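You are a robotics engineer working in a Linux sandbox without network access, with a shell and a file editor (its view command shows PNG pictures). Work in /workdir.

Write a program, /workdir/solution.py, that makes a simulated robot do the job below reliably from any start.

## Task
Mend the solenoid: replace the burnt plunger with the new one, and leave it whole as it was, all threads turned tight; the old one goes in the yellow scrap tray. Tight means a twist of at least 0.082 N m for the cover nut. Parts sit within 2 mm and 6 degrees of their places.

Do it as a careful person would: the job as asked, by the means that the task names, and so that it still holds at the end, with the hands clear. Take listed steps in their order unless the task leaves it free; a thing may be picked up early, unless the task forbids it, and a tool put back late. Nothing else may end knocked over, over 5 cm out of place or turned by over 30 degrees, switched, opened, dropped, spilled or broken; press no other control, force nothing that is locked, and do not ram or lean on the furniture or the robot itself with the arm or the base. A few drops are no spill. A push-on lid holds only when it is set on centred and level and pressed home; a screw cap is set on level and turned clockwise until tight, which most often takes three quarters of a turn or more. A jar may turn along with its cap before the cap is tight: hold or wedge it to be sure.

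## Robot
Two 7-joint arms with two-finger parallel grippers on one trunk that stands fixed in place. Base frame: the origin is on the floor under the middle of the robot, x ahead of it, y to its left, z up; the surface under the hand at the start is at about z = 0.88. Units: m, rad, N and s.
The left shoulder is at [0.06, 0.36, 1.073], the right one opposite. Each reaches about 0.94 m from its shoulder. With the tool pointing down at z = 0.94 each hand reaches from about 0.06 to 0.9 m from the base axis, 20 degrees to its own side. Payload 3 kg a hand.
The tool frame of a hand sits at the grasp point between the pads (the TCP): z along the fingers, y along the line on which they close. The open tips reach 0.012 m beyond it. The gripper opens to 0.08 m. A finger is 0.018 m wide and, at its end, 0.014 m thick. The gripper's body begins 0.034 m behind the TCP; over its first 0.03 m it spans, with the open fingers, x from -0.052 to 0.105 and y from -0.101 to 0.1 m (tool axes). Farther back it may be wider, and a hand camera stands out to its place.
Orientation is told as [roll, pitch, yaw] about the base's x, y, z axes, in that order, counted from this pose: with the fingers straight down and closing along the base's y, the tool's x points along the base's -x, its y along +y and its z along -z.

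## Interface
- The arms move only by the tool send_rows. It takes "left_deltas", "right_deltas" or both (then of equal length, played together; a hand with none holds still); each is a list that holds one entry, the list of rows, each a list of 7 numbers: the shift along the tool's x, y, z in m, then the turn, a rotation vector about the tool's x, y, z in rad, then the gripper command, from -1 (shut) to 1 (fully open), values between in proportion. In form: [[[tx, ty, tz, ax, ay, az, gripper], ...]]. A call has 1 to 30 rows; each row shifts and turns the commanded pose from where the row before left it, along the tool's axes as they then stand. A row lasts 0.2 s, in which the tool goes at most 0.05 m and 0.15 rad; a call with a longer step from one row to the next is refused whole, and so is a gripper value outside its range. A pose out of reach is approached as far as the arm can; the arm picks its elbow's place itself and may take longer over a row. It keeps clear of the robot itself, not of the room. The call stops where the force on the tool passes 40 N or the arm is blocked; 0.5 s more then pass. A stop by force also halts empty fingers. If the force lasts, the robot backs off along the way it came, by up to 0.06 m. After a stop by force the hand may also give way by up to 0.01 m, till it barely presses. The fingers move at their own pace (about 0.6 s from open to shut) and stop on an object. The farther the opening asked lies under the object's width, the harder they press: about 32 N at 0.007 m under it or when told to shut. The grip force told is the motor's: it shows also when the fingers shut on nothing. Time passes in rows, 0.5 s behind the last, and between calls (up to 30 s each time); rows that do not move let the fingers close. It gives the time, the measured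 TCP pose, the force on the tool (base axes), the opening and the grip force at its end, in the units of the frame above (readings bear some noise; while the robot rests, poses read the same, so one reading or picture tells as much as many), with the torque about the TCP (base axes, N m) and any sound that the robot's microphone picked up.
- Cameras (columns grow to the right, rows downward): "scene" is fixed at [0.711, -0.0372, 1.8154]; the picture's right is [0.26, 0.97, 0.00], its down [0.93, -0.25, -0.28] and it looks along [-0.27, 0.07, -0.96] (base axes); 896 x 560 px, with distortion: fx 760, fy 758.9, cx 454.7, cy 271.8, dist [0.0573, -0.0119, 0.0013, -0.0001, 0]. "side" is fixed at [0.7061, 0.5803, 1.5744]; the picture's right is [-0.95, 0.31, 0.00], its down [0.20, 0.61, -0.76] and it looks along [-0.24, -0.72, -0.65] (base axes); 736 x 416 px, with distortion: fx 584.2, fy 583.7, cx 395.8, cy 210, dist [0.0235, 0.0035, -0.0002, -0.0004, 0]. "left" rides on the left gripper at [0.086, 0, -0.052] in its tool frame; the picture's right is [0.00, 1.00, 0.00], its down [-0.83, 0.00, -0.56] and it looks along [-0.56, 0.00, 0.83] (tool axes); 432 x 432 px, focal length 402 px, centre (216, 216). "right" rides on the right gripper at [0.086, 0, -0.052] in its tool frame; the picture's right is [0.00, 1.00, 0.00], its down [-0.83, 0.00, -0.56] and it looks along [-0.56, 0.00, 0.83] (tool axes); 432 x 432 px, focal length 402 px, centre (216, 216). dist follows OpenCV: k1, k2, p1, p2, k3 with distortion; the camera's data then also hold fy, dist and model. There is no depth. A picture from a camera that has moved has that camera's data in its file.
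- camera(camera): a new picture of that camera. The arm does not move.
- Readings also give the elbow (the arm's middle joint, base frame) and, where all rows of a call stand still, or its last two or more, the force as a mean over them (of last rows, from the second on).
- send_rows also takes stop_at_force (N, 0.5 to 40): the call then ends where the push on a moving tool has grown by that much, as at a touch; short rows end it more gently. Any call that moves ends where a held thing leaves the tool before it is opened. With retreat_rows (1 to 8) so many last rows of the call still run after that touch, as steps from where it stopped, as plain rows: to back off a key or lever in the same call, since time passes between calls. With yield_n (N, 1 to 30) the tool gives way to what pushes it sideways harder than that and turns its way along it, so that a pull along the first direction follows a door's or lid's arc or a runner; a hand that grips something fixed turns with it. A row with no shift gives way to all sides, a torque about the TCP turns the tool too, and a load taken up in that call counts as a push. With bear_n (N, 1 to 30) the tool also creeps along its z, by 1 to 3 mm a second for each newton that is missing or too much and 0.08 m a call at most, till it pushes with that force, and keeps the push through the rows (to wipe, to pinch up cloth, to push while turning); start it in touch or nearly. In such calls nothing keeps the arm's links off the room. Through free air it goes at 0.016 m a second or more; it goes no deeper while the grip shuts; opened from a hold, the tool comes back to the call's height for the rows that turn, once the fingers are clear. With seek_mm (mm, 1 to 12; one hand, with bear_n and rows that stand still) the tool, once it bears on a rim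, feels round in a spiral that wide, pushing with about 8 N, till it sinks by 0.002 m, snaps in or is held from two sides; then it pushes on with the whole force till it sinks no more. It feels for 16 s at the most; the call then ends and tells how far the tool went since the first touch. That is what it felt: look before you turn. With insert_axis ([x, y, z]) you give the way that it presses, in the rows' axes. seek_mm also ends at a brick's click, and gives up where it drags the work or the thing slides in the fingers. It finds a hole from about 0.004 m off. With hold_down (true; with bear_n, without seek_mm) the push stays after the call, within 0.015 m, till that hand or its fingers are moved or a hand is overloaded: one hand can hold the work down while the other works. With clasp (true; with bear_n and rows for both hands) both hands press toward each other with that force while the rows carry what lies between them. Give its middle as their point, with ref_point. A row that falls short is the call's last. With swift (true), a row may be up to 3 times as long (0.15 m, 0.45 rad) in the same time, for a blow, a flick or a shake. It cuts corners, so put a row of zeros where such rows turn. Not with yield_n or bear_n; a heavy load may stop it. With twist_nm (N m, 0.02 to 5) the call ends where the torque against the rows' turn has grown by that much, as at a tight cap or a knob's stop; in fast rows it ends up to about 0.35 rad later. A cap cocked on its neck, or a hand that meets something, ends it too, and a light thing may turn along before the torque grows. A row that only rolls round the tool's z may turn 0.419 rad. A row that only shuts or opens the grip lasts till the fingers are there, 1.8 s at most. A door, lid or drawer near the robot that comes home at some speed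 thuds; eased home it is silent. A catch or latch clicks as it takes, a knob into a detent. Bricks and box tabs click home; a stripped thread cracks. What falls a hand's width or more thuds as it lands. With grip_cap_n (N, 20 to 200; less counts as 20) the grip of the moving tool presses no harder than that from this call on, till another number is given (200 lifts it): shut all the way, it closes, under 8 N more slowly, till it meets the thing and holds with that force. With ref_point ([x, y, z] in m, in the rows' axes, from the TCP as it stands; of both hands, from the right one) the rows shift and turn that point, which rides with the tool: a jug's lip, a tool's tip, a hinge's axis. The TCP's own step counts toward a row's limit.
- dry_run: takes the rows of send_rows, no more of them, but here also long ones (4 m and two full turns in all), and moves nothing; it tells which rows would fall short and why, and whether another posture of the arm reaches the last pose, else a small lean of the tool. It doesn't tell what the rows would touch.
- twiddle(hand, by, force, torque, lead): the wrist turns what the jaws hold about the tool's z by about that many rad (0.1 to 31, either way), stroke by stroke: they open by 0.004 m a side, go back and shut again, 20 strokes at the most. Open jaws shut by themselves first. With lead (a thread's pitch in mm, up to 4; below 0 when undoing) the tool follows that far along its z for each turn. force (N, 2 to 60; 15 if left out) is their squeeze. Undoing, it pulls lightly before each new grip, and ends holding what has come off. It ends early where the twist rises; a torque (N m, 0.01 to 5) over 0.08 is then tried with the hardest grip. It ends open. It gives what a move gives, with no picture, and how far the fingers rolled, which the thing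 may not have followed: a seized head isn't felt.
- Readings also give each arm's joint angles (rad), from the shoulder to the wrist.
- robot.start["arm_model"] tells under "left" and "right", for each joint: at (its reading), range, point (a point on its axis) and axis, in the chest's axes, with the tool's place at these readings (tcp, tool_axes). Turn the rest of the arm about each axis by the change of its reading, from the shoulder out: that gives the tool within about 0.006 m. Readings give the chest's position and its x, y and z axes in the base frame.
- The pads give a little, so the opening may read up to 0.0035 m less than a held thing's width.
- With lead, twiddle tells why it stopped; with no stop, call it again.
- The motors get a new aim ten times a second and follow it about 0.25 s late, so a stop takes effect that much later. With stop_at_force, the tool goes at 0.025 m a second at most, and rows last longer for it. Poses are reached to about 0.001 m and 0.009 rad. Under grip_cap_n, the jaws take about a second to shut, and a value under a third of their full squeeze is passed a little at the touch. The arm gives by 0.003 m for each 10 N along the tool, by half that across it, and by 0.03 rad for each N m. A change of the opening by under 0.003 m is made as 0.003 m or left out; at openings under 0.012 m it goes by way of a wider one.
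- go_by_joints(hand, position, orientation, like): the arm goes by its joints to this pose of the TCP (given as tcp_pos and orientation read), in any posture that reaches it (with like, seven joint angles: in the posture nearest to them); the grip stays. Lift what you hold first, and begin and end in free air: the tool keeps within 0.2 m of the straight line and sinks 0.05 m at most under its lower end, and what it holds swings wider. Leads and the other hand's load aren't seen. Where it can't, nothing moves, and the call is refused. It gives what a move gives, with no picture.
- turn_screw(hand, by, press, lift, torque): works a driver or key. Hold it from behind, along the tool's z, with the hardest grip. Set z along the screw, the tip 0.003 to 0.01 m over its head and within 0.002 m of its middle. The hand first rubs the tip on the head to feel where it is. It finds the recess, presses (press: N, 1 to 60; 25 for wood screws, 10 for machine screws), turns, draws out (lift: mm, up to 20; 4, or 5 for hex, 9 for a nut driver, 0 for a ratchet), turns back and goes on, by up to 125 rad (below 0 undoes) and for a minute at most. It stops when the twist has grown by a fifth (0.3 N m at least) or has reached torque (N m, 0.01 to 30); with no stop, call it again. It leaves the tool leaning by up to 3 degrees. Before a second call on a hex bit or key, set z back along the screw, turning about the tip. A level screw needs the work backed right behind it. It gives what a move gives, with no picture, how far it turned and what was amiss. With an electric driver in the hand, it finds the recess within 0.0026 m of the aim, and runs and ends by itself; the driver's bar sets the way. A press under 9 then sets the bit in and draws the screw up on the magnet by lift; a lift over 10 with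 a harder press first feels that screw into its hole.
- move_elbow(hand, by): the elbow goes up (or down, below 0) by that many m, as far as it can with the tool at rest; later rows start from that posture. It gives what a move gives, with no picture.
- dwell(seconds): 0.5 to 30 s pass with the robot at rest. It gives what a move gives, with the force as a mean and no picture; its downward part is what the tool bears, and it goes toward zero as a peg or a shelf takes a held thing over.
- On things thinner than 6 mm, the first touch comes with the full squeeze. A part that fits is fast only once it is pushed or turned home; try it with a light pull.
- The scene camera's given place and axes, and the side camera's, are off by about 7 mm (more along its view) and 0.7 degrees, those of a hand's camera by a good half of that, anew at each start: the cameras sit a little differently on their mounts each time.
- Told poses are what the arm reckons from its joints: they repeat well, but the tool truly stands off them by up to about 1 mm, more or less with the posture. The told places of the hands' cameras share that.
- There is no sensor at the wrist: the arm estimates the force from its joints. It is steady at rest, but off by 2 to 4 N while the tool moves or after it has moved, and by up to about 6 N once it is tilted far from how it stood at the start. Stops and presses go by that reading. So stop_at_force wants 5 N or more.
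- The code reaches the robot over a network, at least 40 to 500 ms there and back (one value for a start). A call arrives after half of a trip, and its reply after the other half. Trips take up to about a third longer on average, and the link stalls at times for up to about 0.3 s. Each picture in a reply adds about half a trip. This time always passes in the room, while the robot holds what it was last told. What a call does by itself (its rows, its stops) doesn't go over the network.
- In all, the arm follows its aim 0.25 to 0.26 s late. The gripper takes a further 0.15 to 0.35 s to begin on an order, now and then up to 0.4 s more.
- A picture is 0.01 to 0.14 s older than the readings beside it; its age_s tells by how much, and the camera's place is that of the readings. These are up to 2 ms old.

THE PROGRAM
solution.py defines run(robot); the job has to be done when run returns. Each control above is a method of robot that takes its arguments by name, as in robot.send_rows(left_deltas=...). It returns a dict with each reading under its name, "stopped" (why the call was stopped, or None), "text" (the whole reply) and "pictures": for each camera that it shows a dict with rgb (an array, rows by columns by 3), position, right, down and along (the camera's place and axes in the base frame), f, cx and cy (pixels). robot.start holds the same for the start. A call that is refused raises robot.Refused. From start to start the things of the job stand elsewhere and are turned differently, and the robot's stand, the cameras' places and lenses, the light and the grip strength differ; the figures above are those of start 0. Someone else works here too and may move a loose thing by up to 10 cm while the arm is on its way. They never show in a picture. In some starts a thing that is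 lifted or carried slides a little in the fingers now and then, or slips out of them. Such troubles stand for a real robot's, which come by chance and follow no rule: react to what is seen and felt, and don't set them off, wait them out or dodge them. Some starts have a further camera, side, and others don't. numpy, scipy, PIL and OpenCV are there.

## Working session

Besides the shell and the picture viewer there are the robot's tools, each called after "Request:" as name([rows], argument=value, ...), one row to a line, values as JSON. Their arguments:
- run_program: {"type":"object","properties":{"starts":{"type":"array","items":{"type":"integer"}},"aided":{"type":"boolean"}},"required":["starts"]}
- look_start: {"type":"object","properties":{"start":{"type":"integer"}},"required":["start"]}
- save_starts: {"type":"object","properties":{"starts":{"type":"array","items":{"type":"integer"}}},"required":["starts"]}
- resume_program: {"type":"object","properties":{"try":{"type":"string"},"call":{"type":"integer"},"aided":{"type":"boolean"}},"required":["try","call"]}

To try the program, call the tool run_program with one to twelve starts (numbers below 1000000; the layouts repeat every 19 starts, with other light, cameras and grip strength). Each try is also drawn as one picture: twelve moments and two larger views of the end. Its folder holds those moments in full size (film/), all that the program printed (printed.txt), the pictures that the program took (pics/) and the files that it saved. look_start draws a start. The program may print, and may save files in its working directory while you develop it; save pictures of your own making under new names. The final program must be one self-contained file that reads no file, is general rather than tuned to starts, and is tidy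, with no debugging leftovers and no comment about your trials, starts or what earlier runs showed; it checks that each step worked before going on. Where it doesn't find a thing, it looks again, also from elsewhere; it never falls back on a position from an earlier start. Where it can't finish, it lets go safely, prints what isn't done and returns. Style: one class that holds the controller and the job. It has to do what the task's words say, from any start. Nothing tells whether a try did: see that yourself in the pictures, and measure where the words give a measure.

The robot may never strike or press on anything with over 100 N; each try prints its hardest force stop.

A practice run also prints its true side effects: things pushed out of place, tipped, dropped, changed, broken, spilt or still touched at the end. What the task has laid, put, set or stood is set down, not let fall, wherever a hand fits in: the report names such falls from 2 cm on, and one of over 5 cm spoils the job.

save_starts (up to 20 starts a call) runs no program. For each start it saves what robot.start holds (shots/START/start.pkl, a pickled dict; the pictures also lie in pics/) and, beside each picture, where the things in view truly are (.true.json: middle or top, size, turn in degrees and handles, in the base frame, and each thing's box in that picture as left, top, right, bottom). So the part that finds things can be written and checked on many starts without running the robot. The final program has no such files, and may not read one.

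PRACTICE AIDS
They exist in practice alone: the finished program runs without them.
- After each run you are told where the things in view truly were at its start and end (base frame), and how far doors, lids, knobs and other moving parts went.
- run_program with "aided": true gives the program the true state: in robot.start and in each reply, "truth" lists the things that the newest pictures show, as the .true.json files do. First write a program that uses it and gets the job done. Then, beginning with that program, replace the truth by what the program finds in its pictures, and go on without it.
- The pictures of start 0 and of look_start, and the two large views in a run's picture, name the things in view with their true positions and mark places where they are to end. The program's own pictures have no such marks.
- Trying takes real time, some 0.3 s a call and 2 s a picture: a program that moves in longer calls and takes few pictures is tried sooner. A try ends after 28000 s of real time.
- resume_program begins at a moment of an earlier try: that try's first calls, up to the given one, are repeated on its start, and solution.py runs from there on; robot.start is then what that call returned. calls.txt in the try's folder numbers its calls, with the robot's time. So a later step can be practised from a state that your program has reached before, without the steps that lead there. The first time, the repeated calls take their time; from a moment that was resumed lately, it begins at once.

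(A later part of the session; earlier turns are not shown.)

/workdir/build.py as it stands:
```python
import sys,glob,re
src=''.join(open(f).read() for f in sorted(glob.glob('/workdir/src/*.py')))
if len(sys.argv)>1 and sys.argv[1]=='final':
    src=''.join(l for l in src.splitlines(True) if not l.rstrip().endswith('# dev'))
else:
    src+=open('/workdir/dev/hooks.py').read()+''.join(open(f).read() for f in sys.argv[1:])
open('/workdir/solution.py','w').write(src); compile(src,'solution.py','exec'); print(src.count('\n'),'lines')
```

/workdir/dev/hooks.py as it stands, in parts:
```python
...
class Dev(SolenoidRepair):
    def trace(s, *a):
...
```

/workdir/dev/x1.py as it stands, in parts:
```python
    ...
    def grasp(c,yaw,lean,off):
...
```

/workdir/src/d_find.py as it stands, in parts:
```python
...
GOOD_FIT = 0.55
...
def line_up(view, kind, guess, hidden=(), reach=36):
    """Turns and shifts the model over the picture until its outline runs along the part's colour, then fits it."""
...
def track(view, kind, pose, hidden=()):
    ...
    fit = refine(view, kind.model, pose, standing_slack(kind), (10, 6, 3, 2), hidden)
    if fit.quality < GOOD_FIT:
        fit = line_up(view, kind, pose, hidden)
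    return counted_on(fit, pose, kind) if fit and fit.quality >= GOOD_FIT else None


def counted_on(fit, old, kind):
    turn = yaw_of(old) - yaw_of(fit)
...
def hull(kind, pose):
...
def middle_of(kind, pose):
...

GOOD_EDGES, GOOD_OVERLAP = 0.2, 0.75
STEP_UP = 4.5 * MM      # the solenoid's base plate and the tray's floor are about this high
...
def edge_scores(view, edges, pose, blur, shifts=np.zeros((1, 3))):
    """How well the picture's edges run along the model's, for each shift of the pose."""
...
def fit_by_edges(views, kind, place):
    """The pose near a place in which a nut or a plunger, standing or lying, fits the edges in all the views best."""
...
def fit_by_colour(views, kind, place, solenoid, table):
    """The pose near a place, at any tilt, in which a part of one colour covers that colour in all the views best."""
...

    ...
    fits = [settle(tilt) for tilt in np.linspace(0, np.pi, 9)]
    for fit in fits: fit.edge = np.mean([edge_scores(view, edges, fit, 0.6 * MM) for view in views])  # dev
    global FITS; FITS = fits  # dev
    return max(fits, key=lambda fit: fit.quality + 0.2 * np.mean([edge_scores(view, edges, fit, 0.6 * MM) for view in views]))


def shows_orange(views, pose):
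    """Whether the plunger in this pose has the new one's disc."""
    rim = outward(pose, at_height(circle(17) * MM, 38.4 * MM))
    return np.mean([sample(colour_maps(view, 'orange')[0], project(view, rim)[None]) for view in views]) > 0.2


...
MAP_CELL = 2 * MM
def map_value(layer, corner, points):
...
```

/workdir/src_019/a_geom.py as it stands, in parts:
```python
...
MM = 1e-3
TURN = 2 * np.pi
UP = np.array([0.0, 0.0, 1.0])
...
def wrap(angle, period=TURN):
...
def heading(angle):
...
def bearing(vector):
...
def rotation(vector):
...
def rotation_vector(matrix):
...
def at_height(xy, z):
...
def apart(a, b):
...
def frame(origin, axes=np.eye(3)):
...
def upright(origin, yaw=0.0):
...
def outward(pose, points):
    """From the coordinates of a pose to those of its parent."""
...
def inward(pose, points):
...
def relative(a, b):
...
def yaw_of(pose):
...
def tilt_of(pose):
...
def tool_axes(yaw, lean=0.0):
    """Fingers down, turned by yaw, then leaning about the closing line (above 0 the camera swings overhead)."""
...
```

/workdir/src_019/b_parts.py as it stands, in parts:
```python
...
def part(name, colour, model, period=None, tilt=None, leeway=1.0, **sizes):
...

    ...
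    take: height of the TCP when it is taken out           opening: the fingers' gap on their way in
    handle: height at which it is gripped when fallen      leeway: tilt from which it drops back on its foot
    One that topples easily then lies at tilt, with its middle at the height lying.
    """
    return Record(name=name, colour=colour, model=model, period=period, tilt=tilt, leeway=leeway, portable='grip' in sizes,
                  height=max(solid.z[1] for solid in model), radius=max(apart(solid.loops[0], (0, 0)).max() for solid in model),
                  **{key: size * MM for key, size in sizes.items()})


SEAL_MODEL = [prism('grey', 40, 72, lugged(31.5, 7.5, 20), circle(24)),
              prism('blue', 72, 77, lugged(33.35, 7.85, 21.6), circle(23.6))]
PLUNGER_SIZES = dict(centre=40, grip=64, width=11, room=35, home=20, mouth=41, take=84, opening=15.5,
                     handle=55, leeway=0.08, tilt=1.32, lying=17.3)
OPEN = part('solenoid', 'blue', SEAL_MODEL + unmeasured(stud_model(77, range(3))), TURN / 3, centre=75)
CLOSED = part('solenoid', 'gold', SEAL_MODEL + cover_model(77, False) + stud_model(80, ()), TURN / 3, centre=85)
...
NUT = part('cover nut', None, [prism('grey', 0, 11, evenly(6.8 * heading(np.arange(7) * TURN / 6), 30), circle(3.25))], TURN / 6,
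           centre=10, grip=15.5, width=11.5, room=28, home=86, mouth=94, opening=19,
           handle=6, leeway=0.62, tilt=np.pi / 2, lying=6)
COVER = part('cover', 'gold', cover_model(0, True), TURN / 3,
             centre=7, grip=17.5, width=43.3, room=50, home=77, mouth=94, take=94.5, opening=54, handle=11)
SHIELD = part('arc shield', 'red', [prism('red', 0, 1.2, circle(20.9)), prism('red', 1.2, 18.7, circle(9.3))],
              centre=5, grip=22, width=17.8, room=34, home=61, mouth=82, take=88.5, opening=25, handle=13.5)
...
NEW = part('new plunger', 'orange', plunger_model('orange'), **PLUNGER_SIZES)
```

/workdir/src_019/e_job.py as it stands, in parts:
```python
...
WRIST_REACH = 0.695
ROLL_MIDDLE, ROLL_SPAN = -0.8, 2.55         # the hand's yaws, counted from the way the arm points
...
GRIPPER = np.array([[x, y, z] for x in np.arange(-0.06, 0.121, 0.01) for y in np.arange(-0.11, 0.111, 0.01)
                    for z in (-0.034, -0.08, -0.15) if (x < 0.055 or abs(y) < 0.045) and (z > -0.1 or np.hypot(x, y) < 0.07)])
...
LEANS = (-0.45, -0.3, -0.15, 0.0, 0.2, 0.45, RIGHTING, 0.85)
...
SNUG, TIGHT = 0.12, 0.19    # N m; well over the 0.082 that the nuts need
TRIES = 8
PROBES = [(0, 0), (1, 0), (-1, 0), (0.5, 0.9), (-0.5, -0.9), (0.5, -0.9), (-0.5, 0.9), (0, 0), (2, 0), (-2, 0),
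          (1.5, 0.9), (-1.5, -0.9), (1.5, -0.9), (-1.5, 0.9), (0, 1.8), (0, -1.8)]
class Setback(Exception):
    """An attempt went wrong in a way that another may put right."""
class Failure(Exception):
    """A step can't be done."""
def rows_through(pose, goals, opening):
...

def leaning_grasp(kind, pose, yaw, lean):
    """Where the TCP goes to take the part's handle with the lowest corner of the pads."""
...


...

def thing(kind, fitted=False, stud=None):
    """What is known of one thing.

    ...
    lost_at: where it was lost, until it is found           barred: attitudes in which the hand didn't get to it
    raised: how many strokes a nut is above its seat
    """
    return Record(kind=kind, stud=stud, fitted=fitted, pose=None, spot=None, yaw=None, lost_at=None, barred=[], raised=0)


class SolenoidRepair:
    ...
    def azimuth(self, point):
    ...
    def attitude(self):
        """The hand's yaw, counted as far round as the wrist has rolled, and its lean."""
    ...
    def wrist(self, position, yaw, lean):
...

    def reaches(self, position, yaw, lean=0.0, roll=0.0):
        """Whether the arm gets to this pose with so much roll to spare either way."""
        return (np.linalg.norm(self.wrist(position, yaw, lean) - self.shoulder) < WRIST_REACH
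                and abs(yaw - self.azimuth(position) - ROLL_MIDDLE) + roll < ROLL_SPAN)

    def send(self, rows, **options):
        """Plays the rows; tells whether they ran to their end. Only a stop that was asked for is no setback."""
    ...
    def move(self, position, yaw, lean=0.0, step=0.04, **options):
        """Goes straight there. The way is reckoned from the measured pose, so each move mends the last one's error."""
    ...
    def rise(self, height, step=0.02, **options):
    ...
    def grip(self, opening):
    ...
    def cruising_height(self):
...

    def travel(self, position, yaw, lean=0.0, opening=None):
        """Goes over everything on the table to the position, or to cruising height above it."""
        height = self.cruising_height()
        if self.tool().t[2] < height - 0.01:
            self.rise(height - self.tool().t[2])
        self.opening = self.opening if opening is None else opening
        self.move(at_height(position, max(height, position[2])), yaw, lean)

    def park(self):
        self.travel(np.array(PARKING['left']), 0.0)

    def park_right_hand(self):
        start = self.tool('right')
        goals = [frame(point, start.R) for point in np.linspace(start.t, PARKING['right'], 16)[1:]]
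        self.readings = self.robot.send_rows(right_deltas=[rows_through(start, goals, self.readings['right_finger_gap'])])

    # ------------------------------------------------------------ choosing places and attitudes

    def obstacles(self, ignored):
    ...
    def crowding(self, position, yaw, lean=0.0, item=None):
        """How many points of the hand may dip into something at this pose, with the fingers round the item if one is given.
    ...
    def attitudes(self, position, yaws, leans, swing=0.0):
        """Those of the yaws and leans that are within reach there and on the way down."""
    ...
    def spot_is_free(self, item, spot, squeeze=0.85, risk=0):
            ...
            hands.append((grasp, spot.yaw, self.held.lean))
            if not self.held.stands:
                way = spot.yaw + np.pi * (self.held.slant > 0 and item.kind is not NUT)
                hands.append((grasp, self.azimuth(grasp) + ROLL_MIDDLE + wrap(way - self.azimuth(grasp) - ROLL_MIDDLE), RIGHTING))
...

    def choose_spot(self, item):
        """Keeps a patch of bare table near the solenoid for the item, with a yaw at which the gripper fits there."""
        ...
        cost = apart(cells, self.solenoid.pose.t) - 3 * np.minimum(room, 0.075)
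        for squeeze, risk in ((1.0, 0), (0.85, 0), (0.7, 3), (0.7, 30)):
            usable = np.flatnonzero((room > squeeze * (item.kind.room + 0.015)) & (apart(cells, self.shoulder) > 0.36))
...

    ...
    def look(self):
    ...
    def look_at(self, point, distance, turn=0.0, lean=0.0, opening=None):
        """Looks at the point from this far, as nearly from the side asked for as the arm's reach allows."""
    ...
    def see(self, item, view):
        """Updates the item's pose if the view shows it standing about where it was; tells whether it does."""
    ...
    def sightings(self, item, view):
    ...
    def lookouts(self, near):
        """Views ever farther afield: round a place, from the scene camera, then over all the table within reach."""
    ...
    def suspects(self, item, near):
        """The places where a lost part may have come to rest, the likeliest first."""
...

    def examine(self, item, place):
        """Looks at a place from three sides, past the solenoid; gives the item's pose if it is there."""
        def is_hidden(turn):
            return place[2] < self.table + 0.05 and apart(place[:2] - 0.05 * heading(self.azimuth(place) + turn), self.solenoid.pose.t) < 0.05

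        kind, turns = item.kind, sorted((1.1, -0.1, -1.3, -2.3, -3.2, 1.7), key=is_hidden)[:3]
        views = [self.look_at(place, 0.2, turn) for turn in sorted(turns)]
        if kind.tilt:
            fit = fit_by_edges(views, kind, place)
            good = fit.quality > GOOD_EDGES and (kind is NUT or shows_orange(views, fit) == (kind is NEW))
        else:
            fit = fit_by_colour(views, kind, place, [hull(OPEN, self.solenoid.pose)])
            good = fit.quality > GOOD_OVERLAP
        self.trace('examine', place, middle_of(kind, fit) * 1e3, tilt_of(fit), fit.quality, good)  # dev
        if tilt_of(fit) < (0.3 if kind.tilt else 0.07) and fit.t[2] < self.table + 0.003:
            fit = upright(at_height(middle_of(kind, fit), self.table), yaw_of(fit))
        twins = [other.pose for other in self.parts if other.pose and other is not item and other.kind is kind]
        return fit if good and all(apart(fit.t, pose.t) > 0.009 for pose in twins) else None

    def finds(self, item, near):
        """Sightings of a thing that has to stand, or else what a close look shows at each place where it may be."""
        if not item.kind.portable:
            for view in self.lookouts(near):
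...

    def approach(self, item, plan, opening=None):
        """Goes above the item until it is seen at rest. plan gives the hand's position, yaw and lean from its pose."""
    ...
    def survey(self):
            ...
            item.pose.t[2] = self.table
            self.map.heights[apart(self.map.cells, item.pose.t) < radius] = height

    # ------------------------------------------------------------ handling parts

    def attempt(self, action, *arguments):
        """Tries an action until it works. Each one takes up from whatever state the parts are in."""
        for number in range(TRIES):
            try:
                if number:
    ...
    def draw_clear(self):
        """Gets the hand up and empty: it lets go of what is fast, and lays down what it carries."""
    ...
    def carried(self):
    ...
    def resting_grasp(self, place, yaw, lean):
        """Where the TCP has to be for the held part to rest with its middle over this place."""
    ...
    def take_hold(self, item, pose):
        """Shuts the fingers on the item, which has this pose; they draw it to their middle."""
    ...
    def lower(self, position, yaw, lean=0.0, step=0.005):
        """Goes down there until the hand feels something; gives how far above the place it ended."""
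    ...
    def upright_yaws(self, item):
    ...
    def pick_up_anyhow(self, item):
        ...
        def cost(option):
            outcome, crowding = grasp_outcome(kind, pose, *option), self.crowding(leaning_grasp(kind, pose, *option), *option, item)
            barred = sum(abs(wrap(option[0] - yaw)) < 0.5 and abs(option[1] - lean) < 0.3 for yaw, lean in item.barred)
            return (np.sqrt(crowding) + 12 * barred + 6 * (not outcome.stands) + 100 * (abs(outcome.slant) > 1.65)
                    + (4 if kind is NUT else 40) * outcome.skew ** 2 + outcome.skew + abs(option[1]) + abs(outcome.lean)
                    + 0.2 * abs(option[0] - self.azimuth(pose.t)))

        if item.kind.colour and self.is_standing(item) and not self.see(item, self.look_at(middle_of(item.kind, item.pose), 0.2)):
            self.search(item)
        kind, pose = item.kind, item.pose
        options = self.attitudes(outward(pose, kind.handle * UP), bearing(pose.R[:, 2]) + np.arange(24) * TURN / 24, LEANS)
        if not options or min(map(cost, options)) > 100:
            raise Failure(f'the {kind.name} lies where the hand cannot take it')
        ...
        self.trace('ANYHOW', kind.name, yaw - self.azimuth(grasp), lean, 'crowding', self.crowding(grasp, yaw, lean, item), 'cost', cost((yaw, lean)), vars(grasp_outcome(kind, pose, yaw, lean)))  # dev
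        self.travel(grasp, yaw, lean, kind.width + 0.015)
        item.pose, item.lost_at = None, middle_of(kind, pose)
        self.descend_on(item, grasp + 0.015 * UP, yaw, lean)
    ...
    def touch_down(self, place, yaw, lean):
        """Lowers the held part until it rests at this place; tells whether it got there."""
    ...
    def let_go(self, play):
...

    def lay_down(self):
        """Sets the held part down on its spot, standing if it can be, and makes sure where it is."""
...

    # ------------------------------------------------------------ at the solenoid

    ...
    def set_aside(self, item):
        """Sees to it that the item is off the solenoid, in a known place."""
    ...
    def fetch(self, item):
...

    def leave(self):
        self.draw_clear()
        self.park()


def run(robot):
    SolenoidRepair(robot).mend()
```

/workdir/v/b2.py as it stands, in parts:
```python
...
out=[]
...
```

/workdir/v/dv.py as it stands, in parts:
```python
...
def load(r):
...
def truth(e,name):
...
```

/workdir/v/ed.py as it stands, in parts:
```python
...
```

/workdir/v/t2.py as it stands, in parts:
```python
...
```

```bash
cd /workdir; python - <<'E'
exec(open('v/t5.py').read().split("if __name__=='__main__':\n    ims=[]\n    for r in sys.argv[2:]:\n        j,L")[0])
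j,L=job('019_start14')
print([(t['name'],t['centre'],t['size'],t['yaw']) for t in L[80]['truth'] if 'alternator' in t['name'] or 'cover' in t['name'] and 'centre' in t])
M=j.map
for y in (.33,.35,.37,.39,.41): print(y,map_value(M.heights,M.corner,np.array([[[x,y,0] for x in np.arange(.72,.8,.006)]]))[0])
pose=upright([.706,.373,.88]); j.cover.pose=pose
for d in (0,11,15):
    M.heights=np.maximum(M.heights,cv2.dilate(M.heights*(M.heights>.15),np.ones((d,d)))) if d==11 else np.maximum(M.heights,cv2.dilate(M.heights*(M.heights>.15),np.ones((5,5)))) if d else M.heights
    az=j.azimuth(pose.t)
    print(d)
    for lean in LEANS: print(lean,[j.crowding(leaning_grasp(COVER,pose,az+t,lean),az+t,lean,j.cover) for t in np.arange(-3.14,1.6,.52)])
E
```

```text
[('cover seal', [0.565, 0.282, 0.954], [0.083, 0.08, 0.005], -72.0), ('solenoid cover', [0.703, 0.38, 0.889], [0.082, 0.078, 0.018], 27.0), ('cover nut', [0.518, 0.106, 0.885], [0.012, 0.014, 0.011], -151.0), ('cover nut', [0.494, 0.167, 0.885], [0.012, 0.014, 0.011], 123.0), ('cover nut', [0.613, 0.479, 0.885], [0.012, 0.014, 0.011], 162.0), ('pulley-up alternator', [0.815, 0.38, 0.956], [0.2, 0.135, 0.152], -70.0), ('clean alternator', [0.82, 0.6, 0.956], [0.204, 0.136, 0.152], -90.0)]
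0.33 [0.  0.  0.  0.  0.  0.  0.  0.  0.  0.  0.  0.2 0.2 0.2]
0.35 [0.  0.  0.  0.  0.  0.  0.  0.  0.  0.  0.2 0.2 0.2 0.2]
0.37 [0.   0.   0.   0.   0.   0.   0.   0.   0.09 0.2  0.2  0.2  0.2  0.2 ]
0.39 [0.   0.   0.   0.   0.   0.   0.   0.04 0.2  0.2  0.2  0.2  0.2  0.2 ]
0.41 [0.  0.  0.  0.  0.  0.  0.  0.  0.2 0.2 0.2 0.2 0.2 0.2]
0
-0.45 [np.int64(318), np.int64(313), np.int64(252), np.int64(224), np.int64(163), np.int64(147), np.int64(137), np.int64(371), np.int64(228), np.int64(266)]
-0.3 [np.int64(178), np.int64(178), np.int64(131), np.int64(126), np.int64(75), np.int64(58), np.int64(14), np.int64(141), np.int64(95), np.int64(147)]
-0.15 [np.int64(140), np.int64(139), np.int64(111), np.int64(124), np.int64(86), np.int64(61), np.int64(12), np.int64(112), np.int64(108), np.int64(129)]
0.0 [np.int64(112), np.int64(104), np.int64(91), np.int64(151), np.int64(102), np.int64(67), np.int64(18), np.int64(85), np.int64(99), np.int64(132)]
0.2 [np.int64(91), np.int64(68), np.int64(66), np.int64(169), np.int64(124), np.int64(98), np.int64(48), np.int64(84), np.int64(119), np.int64(123)]
0.45 [np.int64(56), np.int64(35), np.int64(46), np.int64(210), np.int64(161), np.int64(153), np.int64(134), np.int64(149), np.int64(153), np.int64(121)]
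0.7 [np.int64(95), np.int64(105), np.int64(69), np.int64(235), np.int64(202), np.int64(226), np.int64(231), np.int64(224), np.int64(180), np.int64(121)]
0.85 [np.int64(385), np.int64(494), np.int64(453), np.int64(506), np.int64(473), np.int64(527), np.int64(531), np.int64(504), np.int64(438), np.int64(365)]
11
-0.45 [np.int64(386), np.int64(389), np.int64(326), np.int64(264), np.int64(191), np.int64(167), np.int64(137), np.int64(379), np.int64(265), np.int64(303)]
-0.3 [np.int64(238), np.int64(249), np.int64(203), np.int64(167), np.int64(106), np.int64(83), np.int64(17), np.int64(163), np.int64(132), np.int64(185)]
-0.15 [np.int64(183), np.int64(206), np.int64(178), np.int64(166), np.int64(124), np.int64(86), np.int64(24), np.int64(142), np.int64(141), np.int64(171)]
0.0 [np.int64(145), np.int64(158), np.int64(156), np.int64(192), np.int64(143), np.int64(110), np.int64(55), np.int64(120), np.int64(145), np.int64(173)]
0.2 [np.int64(115), np.int64(109), np.int64(123), np.int64(207), np.int64(179), np.int64(143), np.int64(110), np.int64(135), np.int64(168), np.int64(166)]
0.45 [np.int64(82), np.int64(65), np.int64(94), np.int64(243), np.int64(215), np.int64(212), np.int64(210), np.int64(214), np.int64(210), np.int64(164)]
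0.7 [np.int64(110), np.int64(116), np.int64(109), np.int64(279), np.int64(258), np.int64(312), np.int64(320), np.int64(298), np.int64(239), np.int64(157)]
0.85 [np.int64(391), np.int64(501), np.int64(487), np.int64(553), np.int64(529), np.int64(607), np.int64(605), np.int64(588), np.int64(499), np.int64(400)]
15
-0.45 [np.int64(417), np.int64(424), np.int64(355), np.int64(276), np.int64(209), np.int64(174), np.int64(137), np.int64(386), np.int64(279), np.int64(317)]
-0.3 [np.int64(264), np.int64(281), np.int64(237), np.int64(179), np.int64(123), np.int64(93), np.int64(22), np.int64(172), np.int64(144), np.int64(201)]
-0.15 [np.int64(204), np.int64(234), np.int64(210), np.int64(179), np.int64(146), np.int64(101), np.int64(40), np.int64(154), np.int64(161), np.int64(184)]
0.0 [np.int64(159), np.int64(187), np.int64(182), np.int64(206), np.int64(166), np.int64(123), np.int64(72), np.int64(137), np.int64(160), np.int64(188)]
0.2 [np.int64(127), np.int64(132), np.int64(151), np.int64(219), np.int64(198), np.int64(163), np.int64(144), np.int64(159), np.int64(187), np.int64(179)]
0.45 [np.int64(95), np.int64(76), np.int64(118), np.int64(254), np.int64(236), np.int64(242), np.int64(251), np.int64(240), np.int64(227), np.int64(176)]
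0.7 [np.int64(117), np.int64(125), np.int64(130), np.int64(292), np.int64(279), np.int64(343), np.int64(368), np.int64(327), np.int64(259), np.int64(163)]
0.85 [np.int64(397), np.int64(506), np.int64(505), np.int64(568), np.int64(555), np.int64(637), np.int64(636), np.int64(613), np.int64(517), np.int64(408)]
```

```bash
cd /workdir; cat > v/jumps.py <<'E'
import pickle,sys,numpy as np
for r in sys.argv[1:]:
    L=pickle.load(open(f'/workdir/runs/{r}/log.pkl','rb')); last={}; out=[]
    for i,e in enumerate(L):
        for t in e['truth'] or []:
            n=t['name']
            if 'centre' not in t or n in('cover nut','solenoid cover','arc shield','burnt plunger','cover seal'): continue
            c=np.array(t['centre'])
            if n in last and np.linalg.norm((c-last[n][0])[:2])>.012 and c[2]<.96 and last[n][0][2]<.96 and not (n=='new plunger' and 'fit the' in e['tag'] and i-last[n][1]<9 and abs(c[2]-last[n][0][2])>.01):
                out.append(f"{n} {np.round((c-last[n][0])[:2]*1e3)} tilt {t.get('tilt')} between p{last[n][1]}({last[n][2]:.0f}s) and p{i}({e['read']['time']:.0f}s {e['tag']})")
            last[n]=(c,i,e['read']['time'])
    if out: print(r,*out[:4],sep='\n   ')
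E
python v/jumps.py $(ls runs | grep -E "^01[6789]")
```

```text
016_start13
   new plunger [-176.  158.] tilt 0 between p60(605s) and p61(622s fit the new plunger)
017_start0
   new plunger [-176.   10.] tilt 75 between p58(448s) and p59(470s plunger)
017_start13
   new plunger [-198.  105.] tilt 76 between p59(402s) and p60(421s plunger)
018_start7
   new plunger [ 50. -68.] tilt 0 between p58(629s) and p59(632s fit the new plunger)
019_start13
   new plunger [-113.  139.] tilt 0 between p70(653s) and p71(672s fit the new plunger)
019_start15
   wooden plunger block [-22. -15.] tilt 0 between p57(662s) and p58(681s put the burnt plunger in the scrap tray)
```

```bash
cd /workdir; grep -B4 -A8 "SEARCH scrap" runs/019_start13/trace.txt | cut -c1-150; grep -h "see scrap" runs/01[89]*/trace.txt | awk '{printf "%s ", $7}'; echo; grep -h "see solenoid" runs/01[89]*/trace.txt | awk '{print int($6*20)/20}' | sort -n | uniq -c | tr '\n' ' '; python v/mm.py 4 0.7 019_start13:59,60,61,65
```

```text
 599 c244 p57 see solenoid 0.9775 [-0.04  0.79  0.14]
 602 c247 p58 see solenoid 0.9771 [ 0.37 -0.67 -0.26]
 606 c249 p58 take out burnt plunger -0.3911
 613 c254 p59 see scrap tray None None
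 613 c254 p59 SEARCH scrap tray
 619 c260 p62 see scrap tray 0.8382 [ 1.28  0.65 -0.44]
 628 c264 p63 over tray 1.0
 631 c267 p64 STEP fit the new plunger
 633 c270 p65 see new plunger 1.0 [12.51 -9.86 -1.08]
 633 c270 p65 ANYHOW new plunger -3.0796 0.85 crowding 34 cost 8.1469 {'slant': np.float64(0.8499999999999996), 'skew': np.float64(0.0), 'stands': np.
 636 c272 p65 SETBACK the hand met something on its way to the new plunger
 637 c273 p65 SEARCH new plunger
 645 c281 p69 examine [ 0.76 -0.1   0.88] [ 763.89 -106.21  911.09] 0.0134 0.3989 True
0.6957 0.8455 0.7945 0.7778 0.7941 0.9773 0.8333 0.748 0.6357 0.9852 0.8395 0.7881 0.6439 0.8088 0.9462 0.9257 0.8732 0.8929 0.7603 0.7351 0.7619 0.8443 None 0.8382 0.9741 0.8219 0.9231 0.9257 0.8125 
      2 0       4 0.55       6 0.6       8 0.65      36 0.7      57 0.75     147 0.8     201 0.85     331 0.9     229 0.95       5 1 
```

View /workdir/my/m.png

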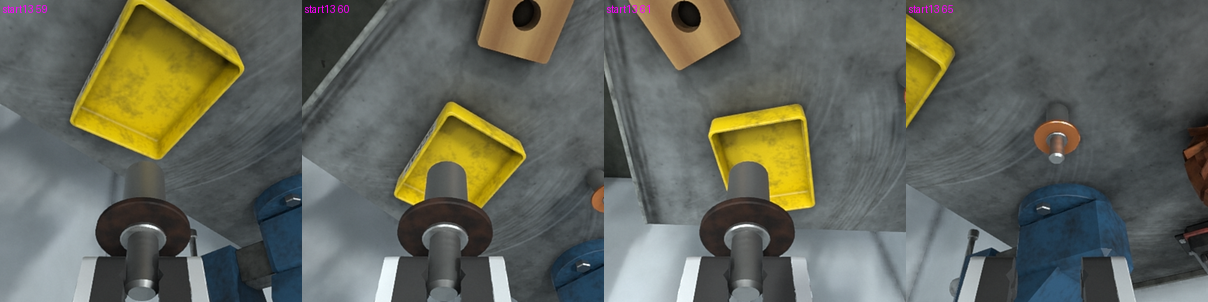

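```bash
cd /workdir; python - <<'E'
exec(open('v/ed.py').read())
# ---- parts
sub(B,'''    handle: height at which it is gripped when fallen      leeway: tilt from which it drops back on its foot
    One that topples easily then lies at tilt, with its middle at the height lying.
    """
    return Record(name=name, colour=colour, model=model, period=period, tilt=tilt, leeway=leeway, portable='grip' in sizes,
                  height=max(solid.z[1] for solid in model), radius=max(apart(solid.loops[0], (0, 0)).max() for solid in model),
                  **{key: size * MM for key, size in sizes.items()})
''','''    handle: height at which it is gripped when fallen      leeway: tilt from which it drops back on its foot
    One that topples easily then lies at tilt, with its middle at the height lying.
    """
    radius = max(apart(solid.loops[0], (0, 0)).max() for solid in model)
    return Record(name=name, colour=colour, model=model, period=period, tilt=tilt, leeway=leeway, portable='grip' in sizes,
                  height=max(solid.z[1] for solid in model), radius=radius, upturned=False, lug=0.0,
                  **{key: size * MM for key, size in sizes.items()})


def on_its_back(kind, **sizes):
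    """The part as it is handled when upside down: by its flange, or by a lug that far from its axis."""
    return Record(**{**vars(kind), 'upturned': True, 'leeway': 2.0, **{key: size * MM for key, size in sizes.items()}})
''')
open(B,'a').write('''ON_ITS_BACK = {COVER.name: on_its_back(COVER, width=19, handle=1.5, lug=41),
               SHIELD.name: on_its_back(SHIELD, width=41, handle=0.6)}
''')
# ---- vision
sub(D,'''    if fit.quality < GOOD_FIT:
        fit = line_up(view, kind, pose, hidden)
    return counted_on(fit, pose, kind) if fit and fit.quality >= GOOD_FIT else None
''','''    if fit.quality < GOOD_FIT:
        fit = line_up(view, kind, pose, hidden)
    # Less evidence will do for a thing that is just where it was.
    is_good = fit and fit.quality >= (GOOD_FIT if apart(fit.t, pose.t) > 2 * MM else 0.7 * GOOD_FIT)
    return counted_on(fit, pose, kind) if is_good else None
''')
sub(D,"GOOD_EDGES, GOOD_OVERLAP = 0.2, 0.75","GOOD_EDGES, GOOD_OVERLAP = 0.26, 0.75")
sub(D,'''    for fit in fits: fit.edge = np.mean([edge_scores(view, edges, fit, 0.6 * MM) for view in views])  # dev
    global FITS; FITS = fits  # dev
''','')
sub(D,"for view in views]) > 0.2\n","for view in views]) > 0.35\n")
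# ---- job
sub(J,"TRIES = 8\n","TRIES, ATTEMPTS = 8, 16\n")
between(J,'def leaning_grasp(','def thing(','''def handle_of(kind, pose, yaw):
    """The point by which a hand with this yaw takes a fallen part; of its lugs, that on the camera's side."""
    side = at_height(heading(bearing(at_height(heading(yaw + np.pi), 0.0) @ pose.R)), 0.0)
    return outward(pose, kind.lug * side + kind.handle * UP)


def leaning_grasp(kind, pose, yaw, lean):
    """Where the TCP goes to take the part's handle with the lowest corner of the pads."""
    return handle_of(kind, pose, yaw) - tool_axes(yaw, lean) @ np.array([-7 * lean, 0, 6.5]) * MM


def grasp_outcome(kind, pose, yaw, lean):
    """What comes of taking the part with the hand in this attitude.

    slant: its tilt in the fingers          skew: how far the fingers have to swing it round
    stands: whether it can be stood up      lean: the hand's lean for that, or else for laying it down as it was
    """
    tool, leans = frame(leaning_grasp(kind, pose, yaw, lean), tool_axes(yaw, lean)), np.linspace(-0.7, LEANS[-1], 32)
    ups = np.array([np.sin(leans), 0 * leans, -np.cos(leans)])
    leans = leans[(GRIPPER @ ups).min(0) > (inward(tool, hull(kind, pose)) @ ups).min(0)]
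    axis = pose.R[:, 2] @ tool.R
    slant = wrap(np.arctan2(axis[0], -axis[2]), np.pi if kind is NUT else TURN)
    righted = np.clip(slant, leans[0], leans[-1])
    stands = abs(slant - righted) < kind.leeway and abs(axis[1]) < 0.4
    lean = righted if stands else lean
    return Record(slant=slant, skew=abs(axis[1]), stands=stands, lean=lean if abs(lean) > 0.05 else 0.0)


''')
sub(J,'''    raised: how many strokes a nut is above its seat
    """
    return Record(kind=kind, stud=stud, fitted=fitted, pose=None, spot=None, yaw=None, lost_at=None, barred=[], raised=0)''','''    raised: how many strokes a nut is above its seat        usual: its kind when it isn't upside down
    """
    return Record(kind=kind, usual=kind, stud=stud, fitted=fitted, pose=None, spot=None, yaw=None, lost_at=None,
                  barred=[], raised=0)''')
between(J,'    def travel(self','    def park(self)','''    def travel(self, position, yaw, lean=0.0, opening=None):
        """Goes over everything on the table to the position, or to cruising height above it."""
        height, step = self.cruising_height(), 0.025 if self.held else 0.04
        if self.tool().t[2] < height - 0.01:
            self.rise(height - self.tool().t[2])
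        self.opening = self.opening if opening is None else opening
        goal = at_height(position, max(height, position[2]))
        stages = np.linspace(np.r_[self.tool().t, self.attitude()], np.r_[goal, yaw, lean], 9)[1:-1]
        if any(self.stretch(stage[:3], *stage[3:]) > 1.01 for stage in stages):
            nearer = at_height(self.shoulder[:2] + 0.55 * heading(self.azimuth(goal)), goal[2])
            self.move(nearer, *self.attitude(), step)
            self.move(nearer, yaw, lean, step)
        self.move(goal, yaw, lean, step)
        off = relative(self.tool(), frame(goal, tool_axes(yaw, lean)))
        self.trace('SHORT', off.t * 1e3, rotation_vector(off.R)) if np.linalg.norm(off.t) > 0.005 or np.linalg.norm(rotation_vector(off.R)) > 0.03 else None  # dev
        return np.linalg.norm(off.t) < 0.01 and np.linalg.norm(rotation_vector(off.R)) < 0.1

''')
sub(J,'''    def reaches(self, position, yaw, lean=0.0, roll=0.0):
        """Whether the arm gets to this pose with so much roll to spare either way."""
        return (np.linalg.norm(self.wrist(position, yaw, lean) - self.shoulder) < WRIST_REACH
                and abs(yaw - self.azimuth(position) - ROLL_MIDDLE) + roll < ROLL_SPAN)
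''','''    def stretch(self, position, yaw, lean):
        return np.linalg.norm(self.wrist(position, yaw, lean) - self.shoulder) / WRIST_REACH

    def reaches(self, position, yaw, lean=0.0, roll=0.0):
        """Whether the arm gets to this pose with so much roll to spare either way."""
        return self.stretch(position, yaw, lean) < 1 and abs(yaw - self.azimuth(position) - ROLL_MIDDLE) + roll < ROLL_SPAN
''')
sub(J,'''            if not self.held.stands:
                way =''','''            if item.kind.upturned:
                hands.append((at_height(grasp[:2] + 2 * item.kind.radius * heading(spot.yaw), self.table + 0.025), *hands[-1][1:]))
            elif not self.held.stands:
                way =''')
sub(J,"(0.7, 3), (0.7, 30)):","(0.7, 3), (0.7, 30), (0.5, 150)):")
between(J,'    def examine(self','    def finds(self','''    def examine(self, item, place):
        """Looks at a place from three sides, past the solenoid. Gives the pose that fits best; it is sure from 1 up."""
        def is_hidden(turn):
            eye = place[:2] - 0.05 * heading(self.azimuth(place) + turn)
            return place[2] < self.table + 0.05 and apart(eye, self.solenoid.pose.t) < 0.05

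        kind, turns = item.kind, sorted((1.1, -0.1, -1.3, -2.3, -3.2, 1.7), key=is_hidden)[:3]
        views = [self.look_at(place, 0.22, turn) for turn in sorted(turns)]
        if kind.tilt:
            fit = fit_by_edges(views, kind, place)
            sureness = fit.quality / GOOD_EDGES * (kind is NUT or shows_orange(views, fit) == (kind is NEW))
        else:
            fit = fit_by_colour(views, kind, place, self.solenoid.pose, self.table)
            sureness = fit.quality / GOOD_OVERLAP
        self.trace('examine', place, middle_of(kind, fit) * 1e3, tilt_of(fit), fit.quality, sureness > 1)  # dev
        if tilt_of(fit) < (0.3 if kind.tilt else 0.07) and fit.t[2] < self.table + 0.003:
            fit = upright(at_height(middle_of(kind, fit), self.table), yaw_of(fit))
        twins = [other.pose for other in self.parts if other.pose and other is not item and other.kind is kind]
        fit.quality = sureness * all(apart(fit.t, pose.t) > 0.009 for pose in twins)
        return fit

''')
between(J,'    def finds(self','    def approach(self','''    def find_fallen(self, item, near):
        """The first sure fit among the places where a part may be, or else the best of the nearly sure ones."""
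        tried, fits = [], []
        for place in self.suspects(item, self.solenoid.pose.t if near is None else near):
            if all(np.linalg.norm(place - other) > 0.018 for other in tried):
                tried.append(place)
                fits.append(self.examine(item, place))
                if fits[-1].quality > 1:
                    break
        return max((fit for fit in fits if fit.quality > 0.8), key=lambda fit: fit.quality, default=None)

    def search(self, item):
        """Finds an item that isn't where it was last seen."""
        self.trace('SEARCH', item.kind.name)  # dev
        before, name = item.pose, item.kind.name
        if item.kind.portable:
            item.pose, item.lost_at = None, middle_of(item.kind, before) if before else item.lost_at
            fit = self.find_fallen(item, item.lost_at)
            item.kind = ON_ITS_BACK.get(name, item.usual) if fit and tilt_of(fit) > 1.9 else item.usual
        else:
            fit = next((fit for view in self.lookouts(before and before.t) for fit in self.sightings(item, view)), None)
        if not fit:
            raise Failure(f'the {name} is nowhere to be seen')
        item.pose, item.lost_at = counted_on(fit, before, item.kind) if item is self.solenoid and before else fit, None

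''')
sub(J,'''            self.map.heights[apart(self.map.cells, item.pose.t) < radius] = height
''','''            self.map.heights[apart(self.map.cells, item.pose.t) < radius] = height
        # Tall things may bulge out over the table that shows at their feet.
        self.map.heights = np.maximum(self.map.heights, cv2.dilate(self.map.heights * (self.map.heights > 0.15), np.ones((11, 11))))
''')
sub(J,"        for number in range(TRIES):\n            try:","        for number in range(ATTEMPTS):\n            try:")
sub(J,"abs(option[1] - lean) < 0.3 for yaw","abs(option[1] - lean) < 0.2 for yaw")
sub(J,"100 * (abs(outcome.slant) > 1.65)\n","100 * (abs(outcome.slant) > 1.65 and not kind.upturned)\n")
sub(J,'''        options = self.attitudes(outward(pose, kind.handle * UP), bearing(pose.R[:, 2]) + np.arange(24) * TURN / 24, LEANS)
''','''        yaws = self.upright_yaws(item) if kind.lug else bearing(pose.R[:, 2]) + np.arange(24) * TURN / 24
        options = self.attitudes(outward(pose, kind.handle * UP), yaws, LEANS[:4] if kind.upturned else LEANS)
''')
sub(J,'''        self.travel(grasp, yaw, lean, kind.width + 0.015)
''','''        if not self.travel(grasp, yaw, lean, kind.width + 0.015):
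            item.barred.append((yaw, lean))
            raise Setback(f'the arm does not get above the {kind.name}')
''')
between(J,'    def lay_down(self','    # ------------------------------------------------------------ at the solenoid','''    def draw_over(self):
        """Tips the held part, which stands on its edge, over toward the hand; it pivots between the pads."""
        kind, pose, tool = self.held.kind, self.carried(), self.tool()
        body = hull(kind, pose)
        lever = tool.t + 6.5 * MM * tool.R[:, 2] - body[body[:, 2].argmin()]
        swing = tilt_of(pose) - np.arcsin(min(0.017 / np.linalg.norm(lever), 1.0))
        goals = [frame(tool.t + rotation(-angle * tool.R[:, 1]) @ lever - lever - 2 * MM * UP, tool.R)
                 for angle in np.arange(0, swing, 0.08)]
        self.trace('DRAW', lever * 1e3, tilt_of(pose), swing, np.cross(pose.R[:, 2], UP) @ tool.R)  # dev
        self.look()  # dev
        for k in range(0, len(goals), 5): self.send(rows_through(self.tool() if k == 0 else goals[k - 1], goals[k:k + 5], self.opening)); self.trace('drawn', self.readings['left_contact_force'], self.readings['left_finger_gap']); self.look()  # dev
        goals = []  # dev
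        self.send(rows_through(tool, goals, self.opening))

    def lay_down(self):
        """Sets the held part down on its spot, standing if it can be, and makes sure where it is."""
        held, item = self.held, self.held.item
        self.choose_spot(item)
        place, yaw = item.spot.t, item.spot.yaw
        if not (self.travel(self.resting_grasp(place, yaw, held.lean), yaw, held.lean) and self.touch_down(place, yaw, held.lean)):
            self.blocked.append(item.spot)
            raise Setback(f'something is in the way of the {item.kind.name}')
        self.trace('set down', self.held.kind.name, (self.carried().t - item.spot.t) * 1e3, held.stands, held.lean)  # dev
        if held.stands and item.kind.upturned:
            self.draw_over()
        item.pose, item.yaw = upright(place, yaw_of(self.carried())), yaw
        self.let_go(0.012)
        if item.kind.upturned or not (held.stands and self.see(item, self.look_at(place, 0.2) if held.lean else self.look())):
            self.search(item)

''')
sub(J,'''    def leave(self):
        self.draw_clear()
        self.park()
''','''    def leave(self):
        """Ends with the hand empty and clear. A part for which no spot is found is set down on what is beneath it."""
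        try:
            self.draw_clear()
        except Failure:
            if self.held:
                self.lower(at_height(self.tool().t, self.table + 0.01), *self.attitude())
                self.let_go(0.012)
        self.park()
''')
E
python - <<'E'
import numpy as np
exec(open('/workdir/src/a_geom.py').read())
R=tool_axes(0,.85); print(R, np.array([np.sin(.85),0,-np.cos(.85)]))
# upturned part picked at -.45
P=rotation([np.pi,0,0]); H=tool_axes(0,-.45).T@P; Q=R@H; print(Q[:,2], np.cross(Q[:,2],UP)@R)
E
python build.py && python v/lint.py | tail -5
```

```text
[[-0.65998315  0.         -0.75128041]
 [ 0.          1.          0.        ]
 [ 0.75128041  0.         -0.65998315]] [ 0.75128041  0.         -0.65998315]
[-9.63558185e-01 -1.22464680e-16 -2.67498829e-01] [8.08246247e-17 9.63558185e-01 9.20053143e-17]
1723 lines
undefined set()
no attr set()
unused ['__getattr__']
long lines 22
```

```bash
cd /workdir; python - <<'E'
exec(open('v/ed.py').read())
sub(J,"        goals = [frame(tool.t + rotation(-angle * tool.R[:, 1]) @ lever","        goals = [frame(tool.t + rotation(angle * np.sign(self.held.slant) * tool.R[:, 1]) @ lever")
between(J,"            return (np.sqrt(crowding) + 12 * barred","        if item.kind.colour and self.is_standing",'''            left_over = 2 * abs(outcome.slant - outcome.lean) if outcome.stands else 9
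            return (np.sqrt(crowding) + 12 * barred + left_over + 100 * (abs(outcome.slant) > 1.65 and not kind.upturned)
                    + (4 if kind is NUT else 40) * outcome.skew ** 2 + outcome.skew + abs(option[1]) + abs(outcome.lean)
                    + 0.2 * abs(option[0] - self.azimuth(pose.t)))

''')
E
cat > v/mkresume.py <<'E'
# python v/mkresume.py run picture_index -> dev/state.py (embedded state for a resumed experiment)
exec(open('/workdir/v/t5.py').read().split("if __name__=='__main__':\n    ims=[]\n    for r in sys.argv[2:]:\n        j,L")[0])
import zlib,base64
r,p=sys.argv[1],int(sys.argv[2]); j,L=job(r)
last=lambda n:[e for e in L[:p+1] if e['truth'] and tr(e,n)][-1]
P=lambda q:(q.t.tolist(),q.R.tolist())
nuts=[(t['centre'],t['yaw']) for t in tr(last('cover nut'),'cover nut')]
S=dict(mount=[x.tolist() for x in L[p]['mount']],table=float(j.table),corner=j.map.corner.tolist(),room=np.float16(j.map.room).tobytes(),heights=np.float16(j.map.heights).tobytes(),
  sol=P(truth(last('solenoid body'),'solenoid body')),tray=P(j.tray.pose),new=P(j.new.pose),nuts=nuts)
open('/workdir/dev/state.py','w').write('''
import zlib,base64
STATE=pickle.loads(zlib.decompress(base64.b64decode(%r)))
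def restore(j):
    S=STATE; j.mount=frame(*S['mount']); j.table=S['table']; marks=np.arange(500)*MAP_CELL
    g=lambda k: np.float32(np.frombuffer(S[k],np.float16).reshape(500,500))
    j.map=Record(cells=at_height(np.dstack(np.meshgrid(marks,marks,indexing='ij'))+S['corner'],j.table),corner=np.array(S['corner']),room=g('room'),heights=g('heights'))
    j.solenoid.pose,j.tray.pose,j.new.pose=frame(*S['sol']),frame(*S['tray']),frame(*S['new']); j.solenoid.kind=OPEN
    for n,(c,y) in zip(j.nuts,S['nuts']): n.pose=upright(at_height(c,j.table),np.radians(y)); n.fitted=False
'''%base64.b64encode(zlib.compress(pickle.dumps(S,2))))
print(L[p]['call'],nuts)
E
python v/mkresume.py 019_start5 51
cat > dev/flip.py <<'E'

class Flip(Dev):
    def __init__(s, robot):
        robot.start['pictures'] = robot.r.camera(camera='left')['pictures']
        super().__init__(robot); restore(s)
    def spoil(s, item):
        """dev: makes the part lie on its back"""
        s.set_aside(item); s.choose_spot(item); k = item.kind; yaw = s.azimuth(item.pose.t)
        g = leaning_grasp(k, item.pose, yaw, 0.55); pose = item.pose
        s.travel(g, yaw, 0.55, k.width + .015); s.lower(g + .015 * UP, yaw, .55); s.lower(g, yaw, .55, .003); s.take_hold(item, pose); s.rise(.03)
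        s.travel(pose.t, yaw, -1.5); s.move(at_height(pose.t, s.table + .135), yaw, -1.5)
        s.held = None; s.grip(k.width + .02); item.lost_at = pose.t; s.rise(.05); s.travel(pose.t, yaw, 0)
    def test(s, item):
        s.set_aside(item); s.trace('FOUND', item.kind.name, tilt_of(item.pose)); s.fetch(item); s.trace('FETCHED'); s.lay_down()
    def steps(s):
        s.cover.fitted = False; s.cover.lost_at = np.array([.62, .28, .88])
        return [('flip cover', s.test, s.cover)] + 2 * [('spoil', s.spoil, s.shield), ('flip shield', s.test, s.shield)]
Dev = Flip
ATTEMPTS = TRIES = 3
E
python build.py dev/state.py dev/flip.py; sed -n 220,221p runs/019_start5/calls.txt
```

```text
220 [([0.624, 0.336, 0.885], -152.0), ([0.66, 0.384, 0.885], 94.0), ([0.588, 0.384, 0.885], 153.0)]
1752 lines
220 542.9 s camera
221 548.8 s send_rows
```

Request:
resume_program(try="019_start5", call=219, aided=true)

```text
start 5: the program ran to its end; ended at 649 s after 58 calls; force stops 0; side effects: none; picture: runs/020_start5/film.png
truly, at the start (base frame, m): solenoid body middle [0.655, 0.128, 0.927], turned -63.0 degrees; new plunger middle [0.524, 0.142, 0.911], turned 175.0 degrees; cover seal middle [0.656, 0.129, 0.954], turned -63.0 degrees; solenoid cover middle [0.657, 0.129, 0.966], turned -63.0 degrees; cover nut middle [0.685, 0.143, 0.965], turned -63.0 degrees; cover nut middle [0.618, 0.147, 0.965], turned -63.0 degrees; cover nut middle [0.648, 0.087, 0.965], turned -63.0 degrees; yellow scrap tray top [0.603, -0.13, 0.884], turned -83.0 degrees; vice jaw middle [0.86, -0.228, 0.958], slid to 0.03 (shut 0.0, open 0.09); yellow scrap tray middle [0.603, -0.13, 0.894], turned -83.0 degrees; shaft nut middle [0.815, 0.33, 1.026], turned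 -70.0 degrees; ribbed pulley middle [0.815, 0.33, 1.017], turned -70.0 degrees; vice handle middle [0.86, -0.316, 0.942], turned to 2160.0 degrees (shut 0.0, open 6480.0); pulley-up alternator middle [0.815, 0.33, 0.956], turned -70.0 degrees; regulator screw middle [0.801, 0.526, 1.009], turned -90.0 degrees; fitted regulator middle [0.791, 0.55, 1.022], turned -90.0 degrees
truly, at the end (base frame, m): solenoid body middle [0.656, 0.128, 0.927], turned -59.0 degrees; new plunger middle [0.524, 0.142, 0.911], turned 175.0 degrees; arc shield middle [0.651, 0.125, 0.951], turned -57.0 degrees; cover seal middle [0.657, 0.128, 0.954], turned -59.0 degrees; solenoid cover middle [0.731, 0.233, 0.889], turned 53.0 degrees; cover nut middle [0.624, 0.336, 0.885], turned -152.0 degrees; cover nut middle [0.66, 0.384, 0.885], turned 94.0 degrees; cover nut middle [0.588, 0.384, 0.885], turned 153.0 degrees; burnt plunger middle [0.652, 0.125, 0.931], turned -58.0 degrees; yellow scrap tray top [0.603, -0.13, 0.884], turned -83.0 degrees
truly, parts that move: vice jaw slides from 0 (shut) to 90 (open) mm: 30 at the start, 30 to 30 on the way, 30 at the end; vice handle turns from 0 (shut) to 6480 (open) degrees: 2160 at the start, 2160 to 2160 on the way, 2160 at the end; upper right drawer slides from 0 (shut) to 320 (open) mm: 0 at the start, 0 to 0 on the way, 0 at the end; upper middle drawer slides from 0 (shut) to 320 (open) mm: 0 at the start, 0 to 0 on the way, 0 at the end
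Trying again: the fingers missed the cover.
Trying again: the fingers missed the cover.
Trying again: the hand met something on its way to the cover.
Giving up: it went wrong at every try. Not done: flip cover; spoil; flip shield; spoil; flip shield.
```

```bash
cd /workdir; cat runs/020_start5/trace.txt | sed 's/np.float64//g' | cut -c1-220; python v/mm.py 4 0.8 020_start5:3,5,7,8,9,12,13,-1; python v/t2.py 020_start5 "solenoid cover" 3 8 12| cut -c1-300
```

```text
 543 c0 p-1 STEP flip cover
 543 c0 p-1 SEARCH cover
 560 c14 p3 examine [0.62 0.28 0.88] [622.42 282.71 889.2 ] 3.1308 0.9521 True
 560 c14 p3 FOUND cover 3.1308
 560 c14 p3 ANYHOW cover -0.1135 -0.45 crowding 0 cost 5.0296 {'slant': (2.700975469136436), 'skew': (0.005417012116301129), 'stands': np.True_, 'lean': (0.85)}
 576 c19 p3 SETBACK the fingers missed the cover
 580 c21 p3 SEARCH cover
 595 c34 p7 examine [0.66 0.27 0.88] [663.39 269.41 889.47] 3.1396 0.9643 True
 595 c34 p7 FOUND cover 3.1396
 595 c34 p7 ANYHOW cover -0.0427 -0.45 crowding 10 cost 8.1508 {'slant': (2.6898134375400513), 'skew': (0.0008733596887140247), 'stands': np.True_, 'lean': (0.85)}
 612 c39 p7 SETBACK the fingers missed the cover
 617 c41 p7 SEARCH cover
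 629 c51 p11 examine [0.7  0.22 0.88] [724.86 237.42 890.09] 3.1322 0.9664 True
 629 c51 p11 FOUND cover 3.1322
 629 c51 p11 ANYHOW cover -1.5658 -0.3 crowding 239 cost 20.9015 {'slant': (2.8392491515095077), 'skew': (0.009051386984028211), 'stands': np.True_, 'lean': (0.85)}
 641 c53 p11 TOUCH [0.7301, 0.2766, 0.986] [1.6, -1.7, 0.6]
 643 c55 p11 SETBACK the hand met something on its way to the cover
 643 c55 p11 FAIL it went wrong at every try
3 14 [0.6  0.25 1.  ] 0.0039 [('solenoid cover', [0.624, 0.276, 0.889], 16.0, [0.88, 0.898], 180)]
8 43 [0.6  0.28 1.08] 0.0039 [('solenoid cover', [0.731, 0.233, 0.889], 53.0, [0.88, 0.898], 180)]Traceback (most recent call last):
  File "/workdir/v/mm.py", line 8, in <module>
    L+=[(r[-7:]+' '+i,log[int(i)]) for i in ids.split(',')]
                      ~~~^^^^^^^^
IndexError: list index out of range
Traceback (most recent call last):
  File "/workdir/v/t2.py", line 4, in <module>
    e=L[i]; print(i,e['call'],np.round(e['read']['left_tcp_pos'],3),round(e['read']['left_finger_gap'],4),[(t['name'],t['centre'],t.get('yaw'),t.get('foot_top_z'),t.get('tilt')) for t in (e['truth'] or []) if 'centre' in t and any(n in t['name'] for n in names)])
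      ~^^^
IndexError: list index out of range
```

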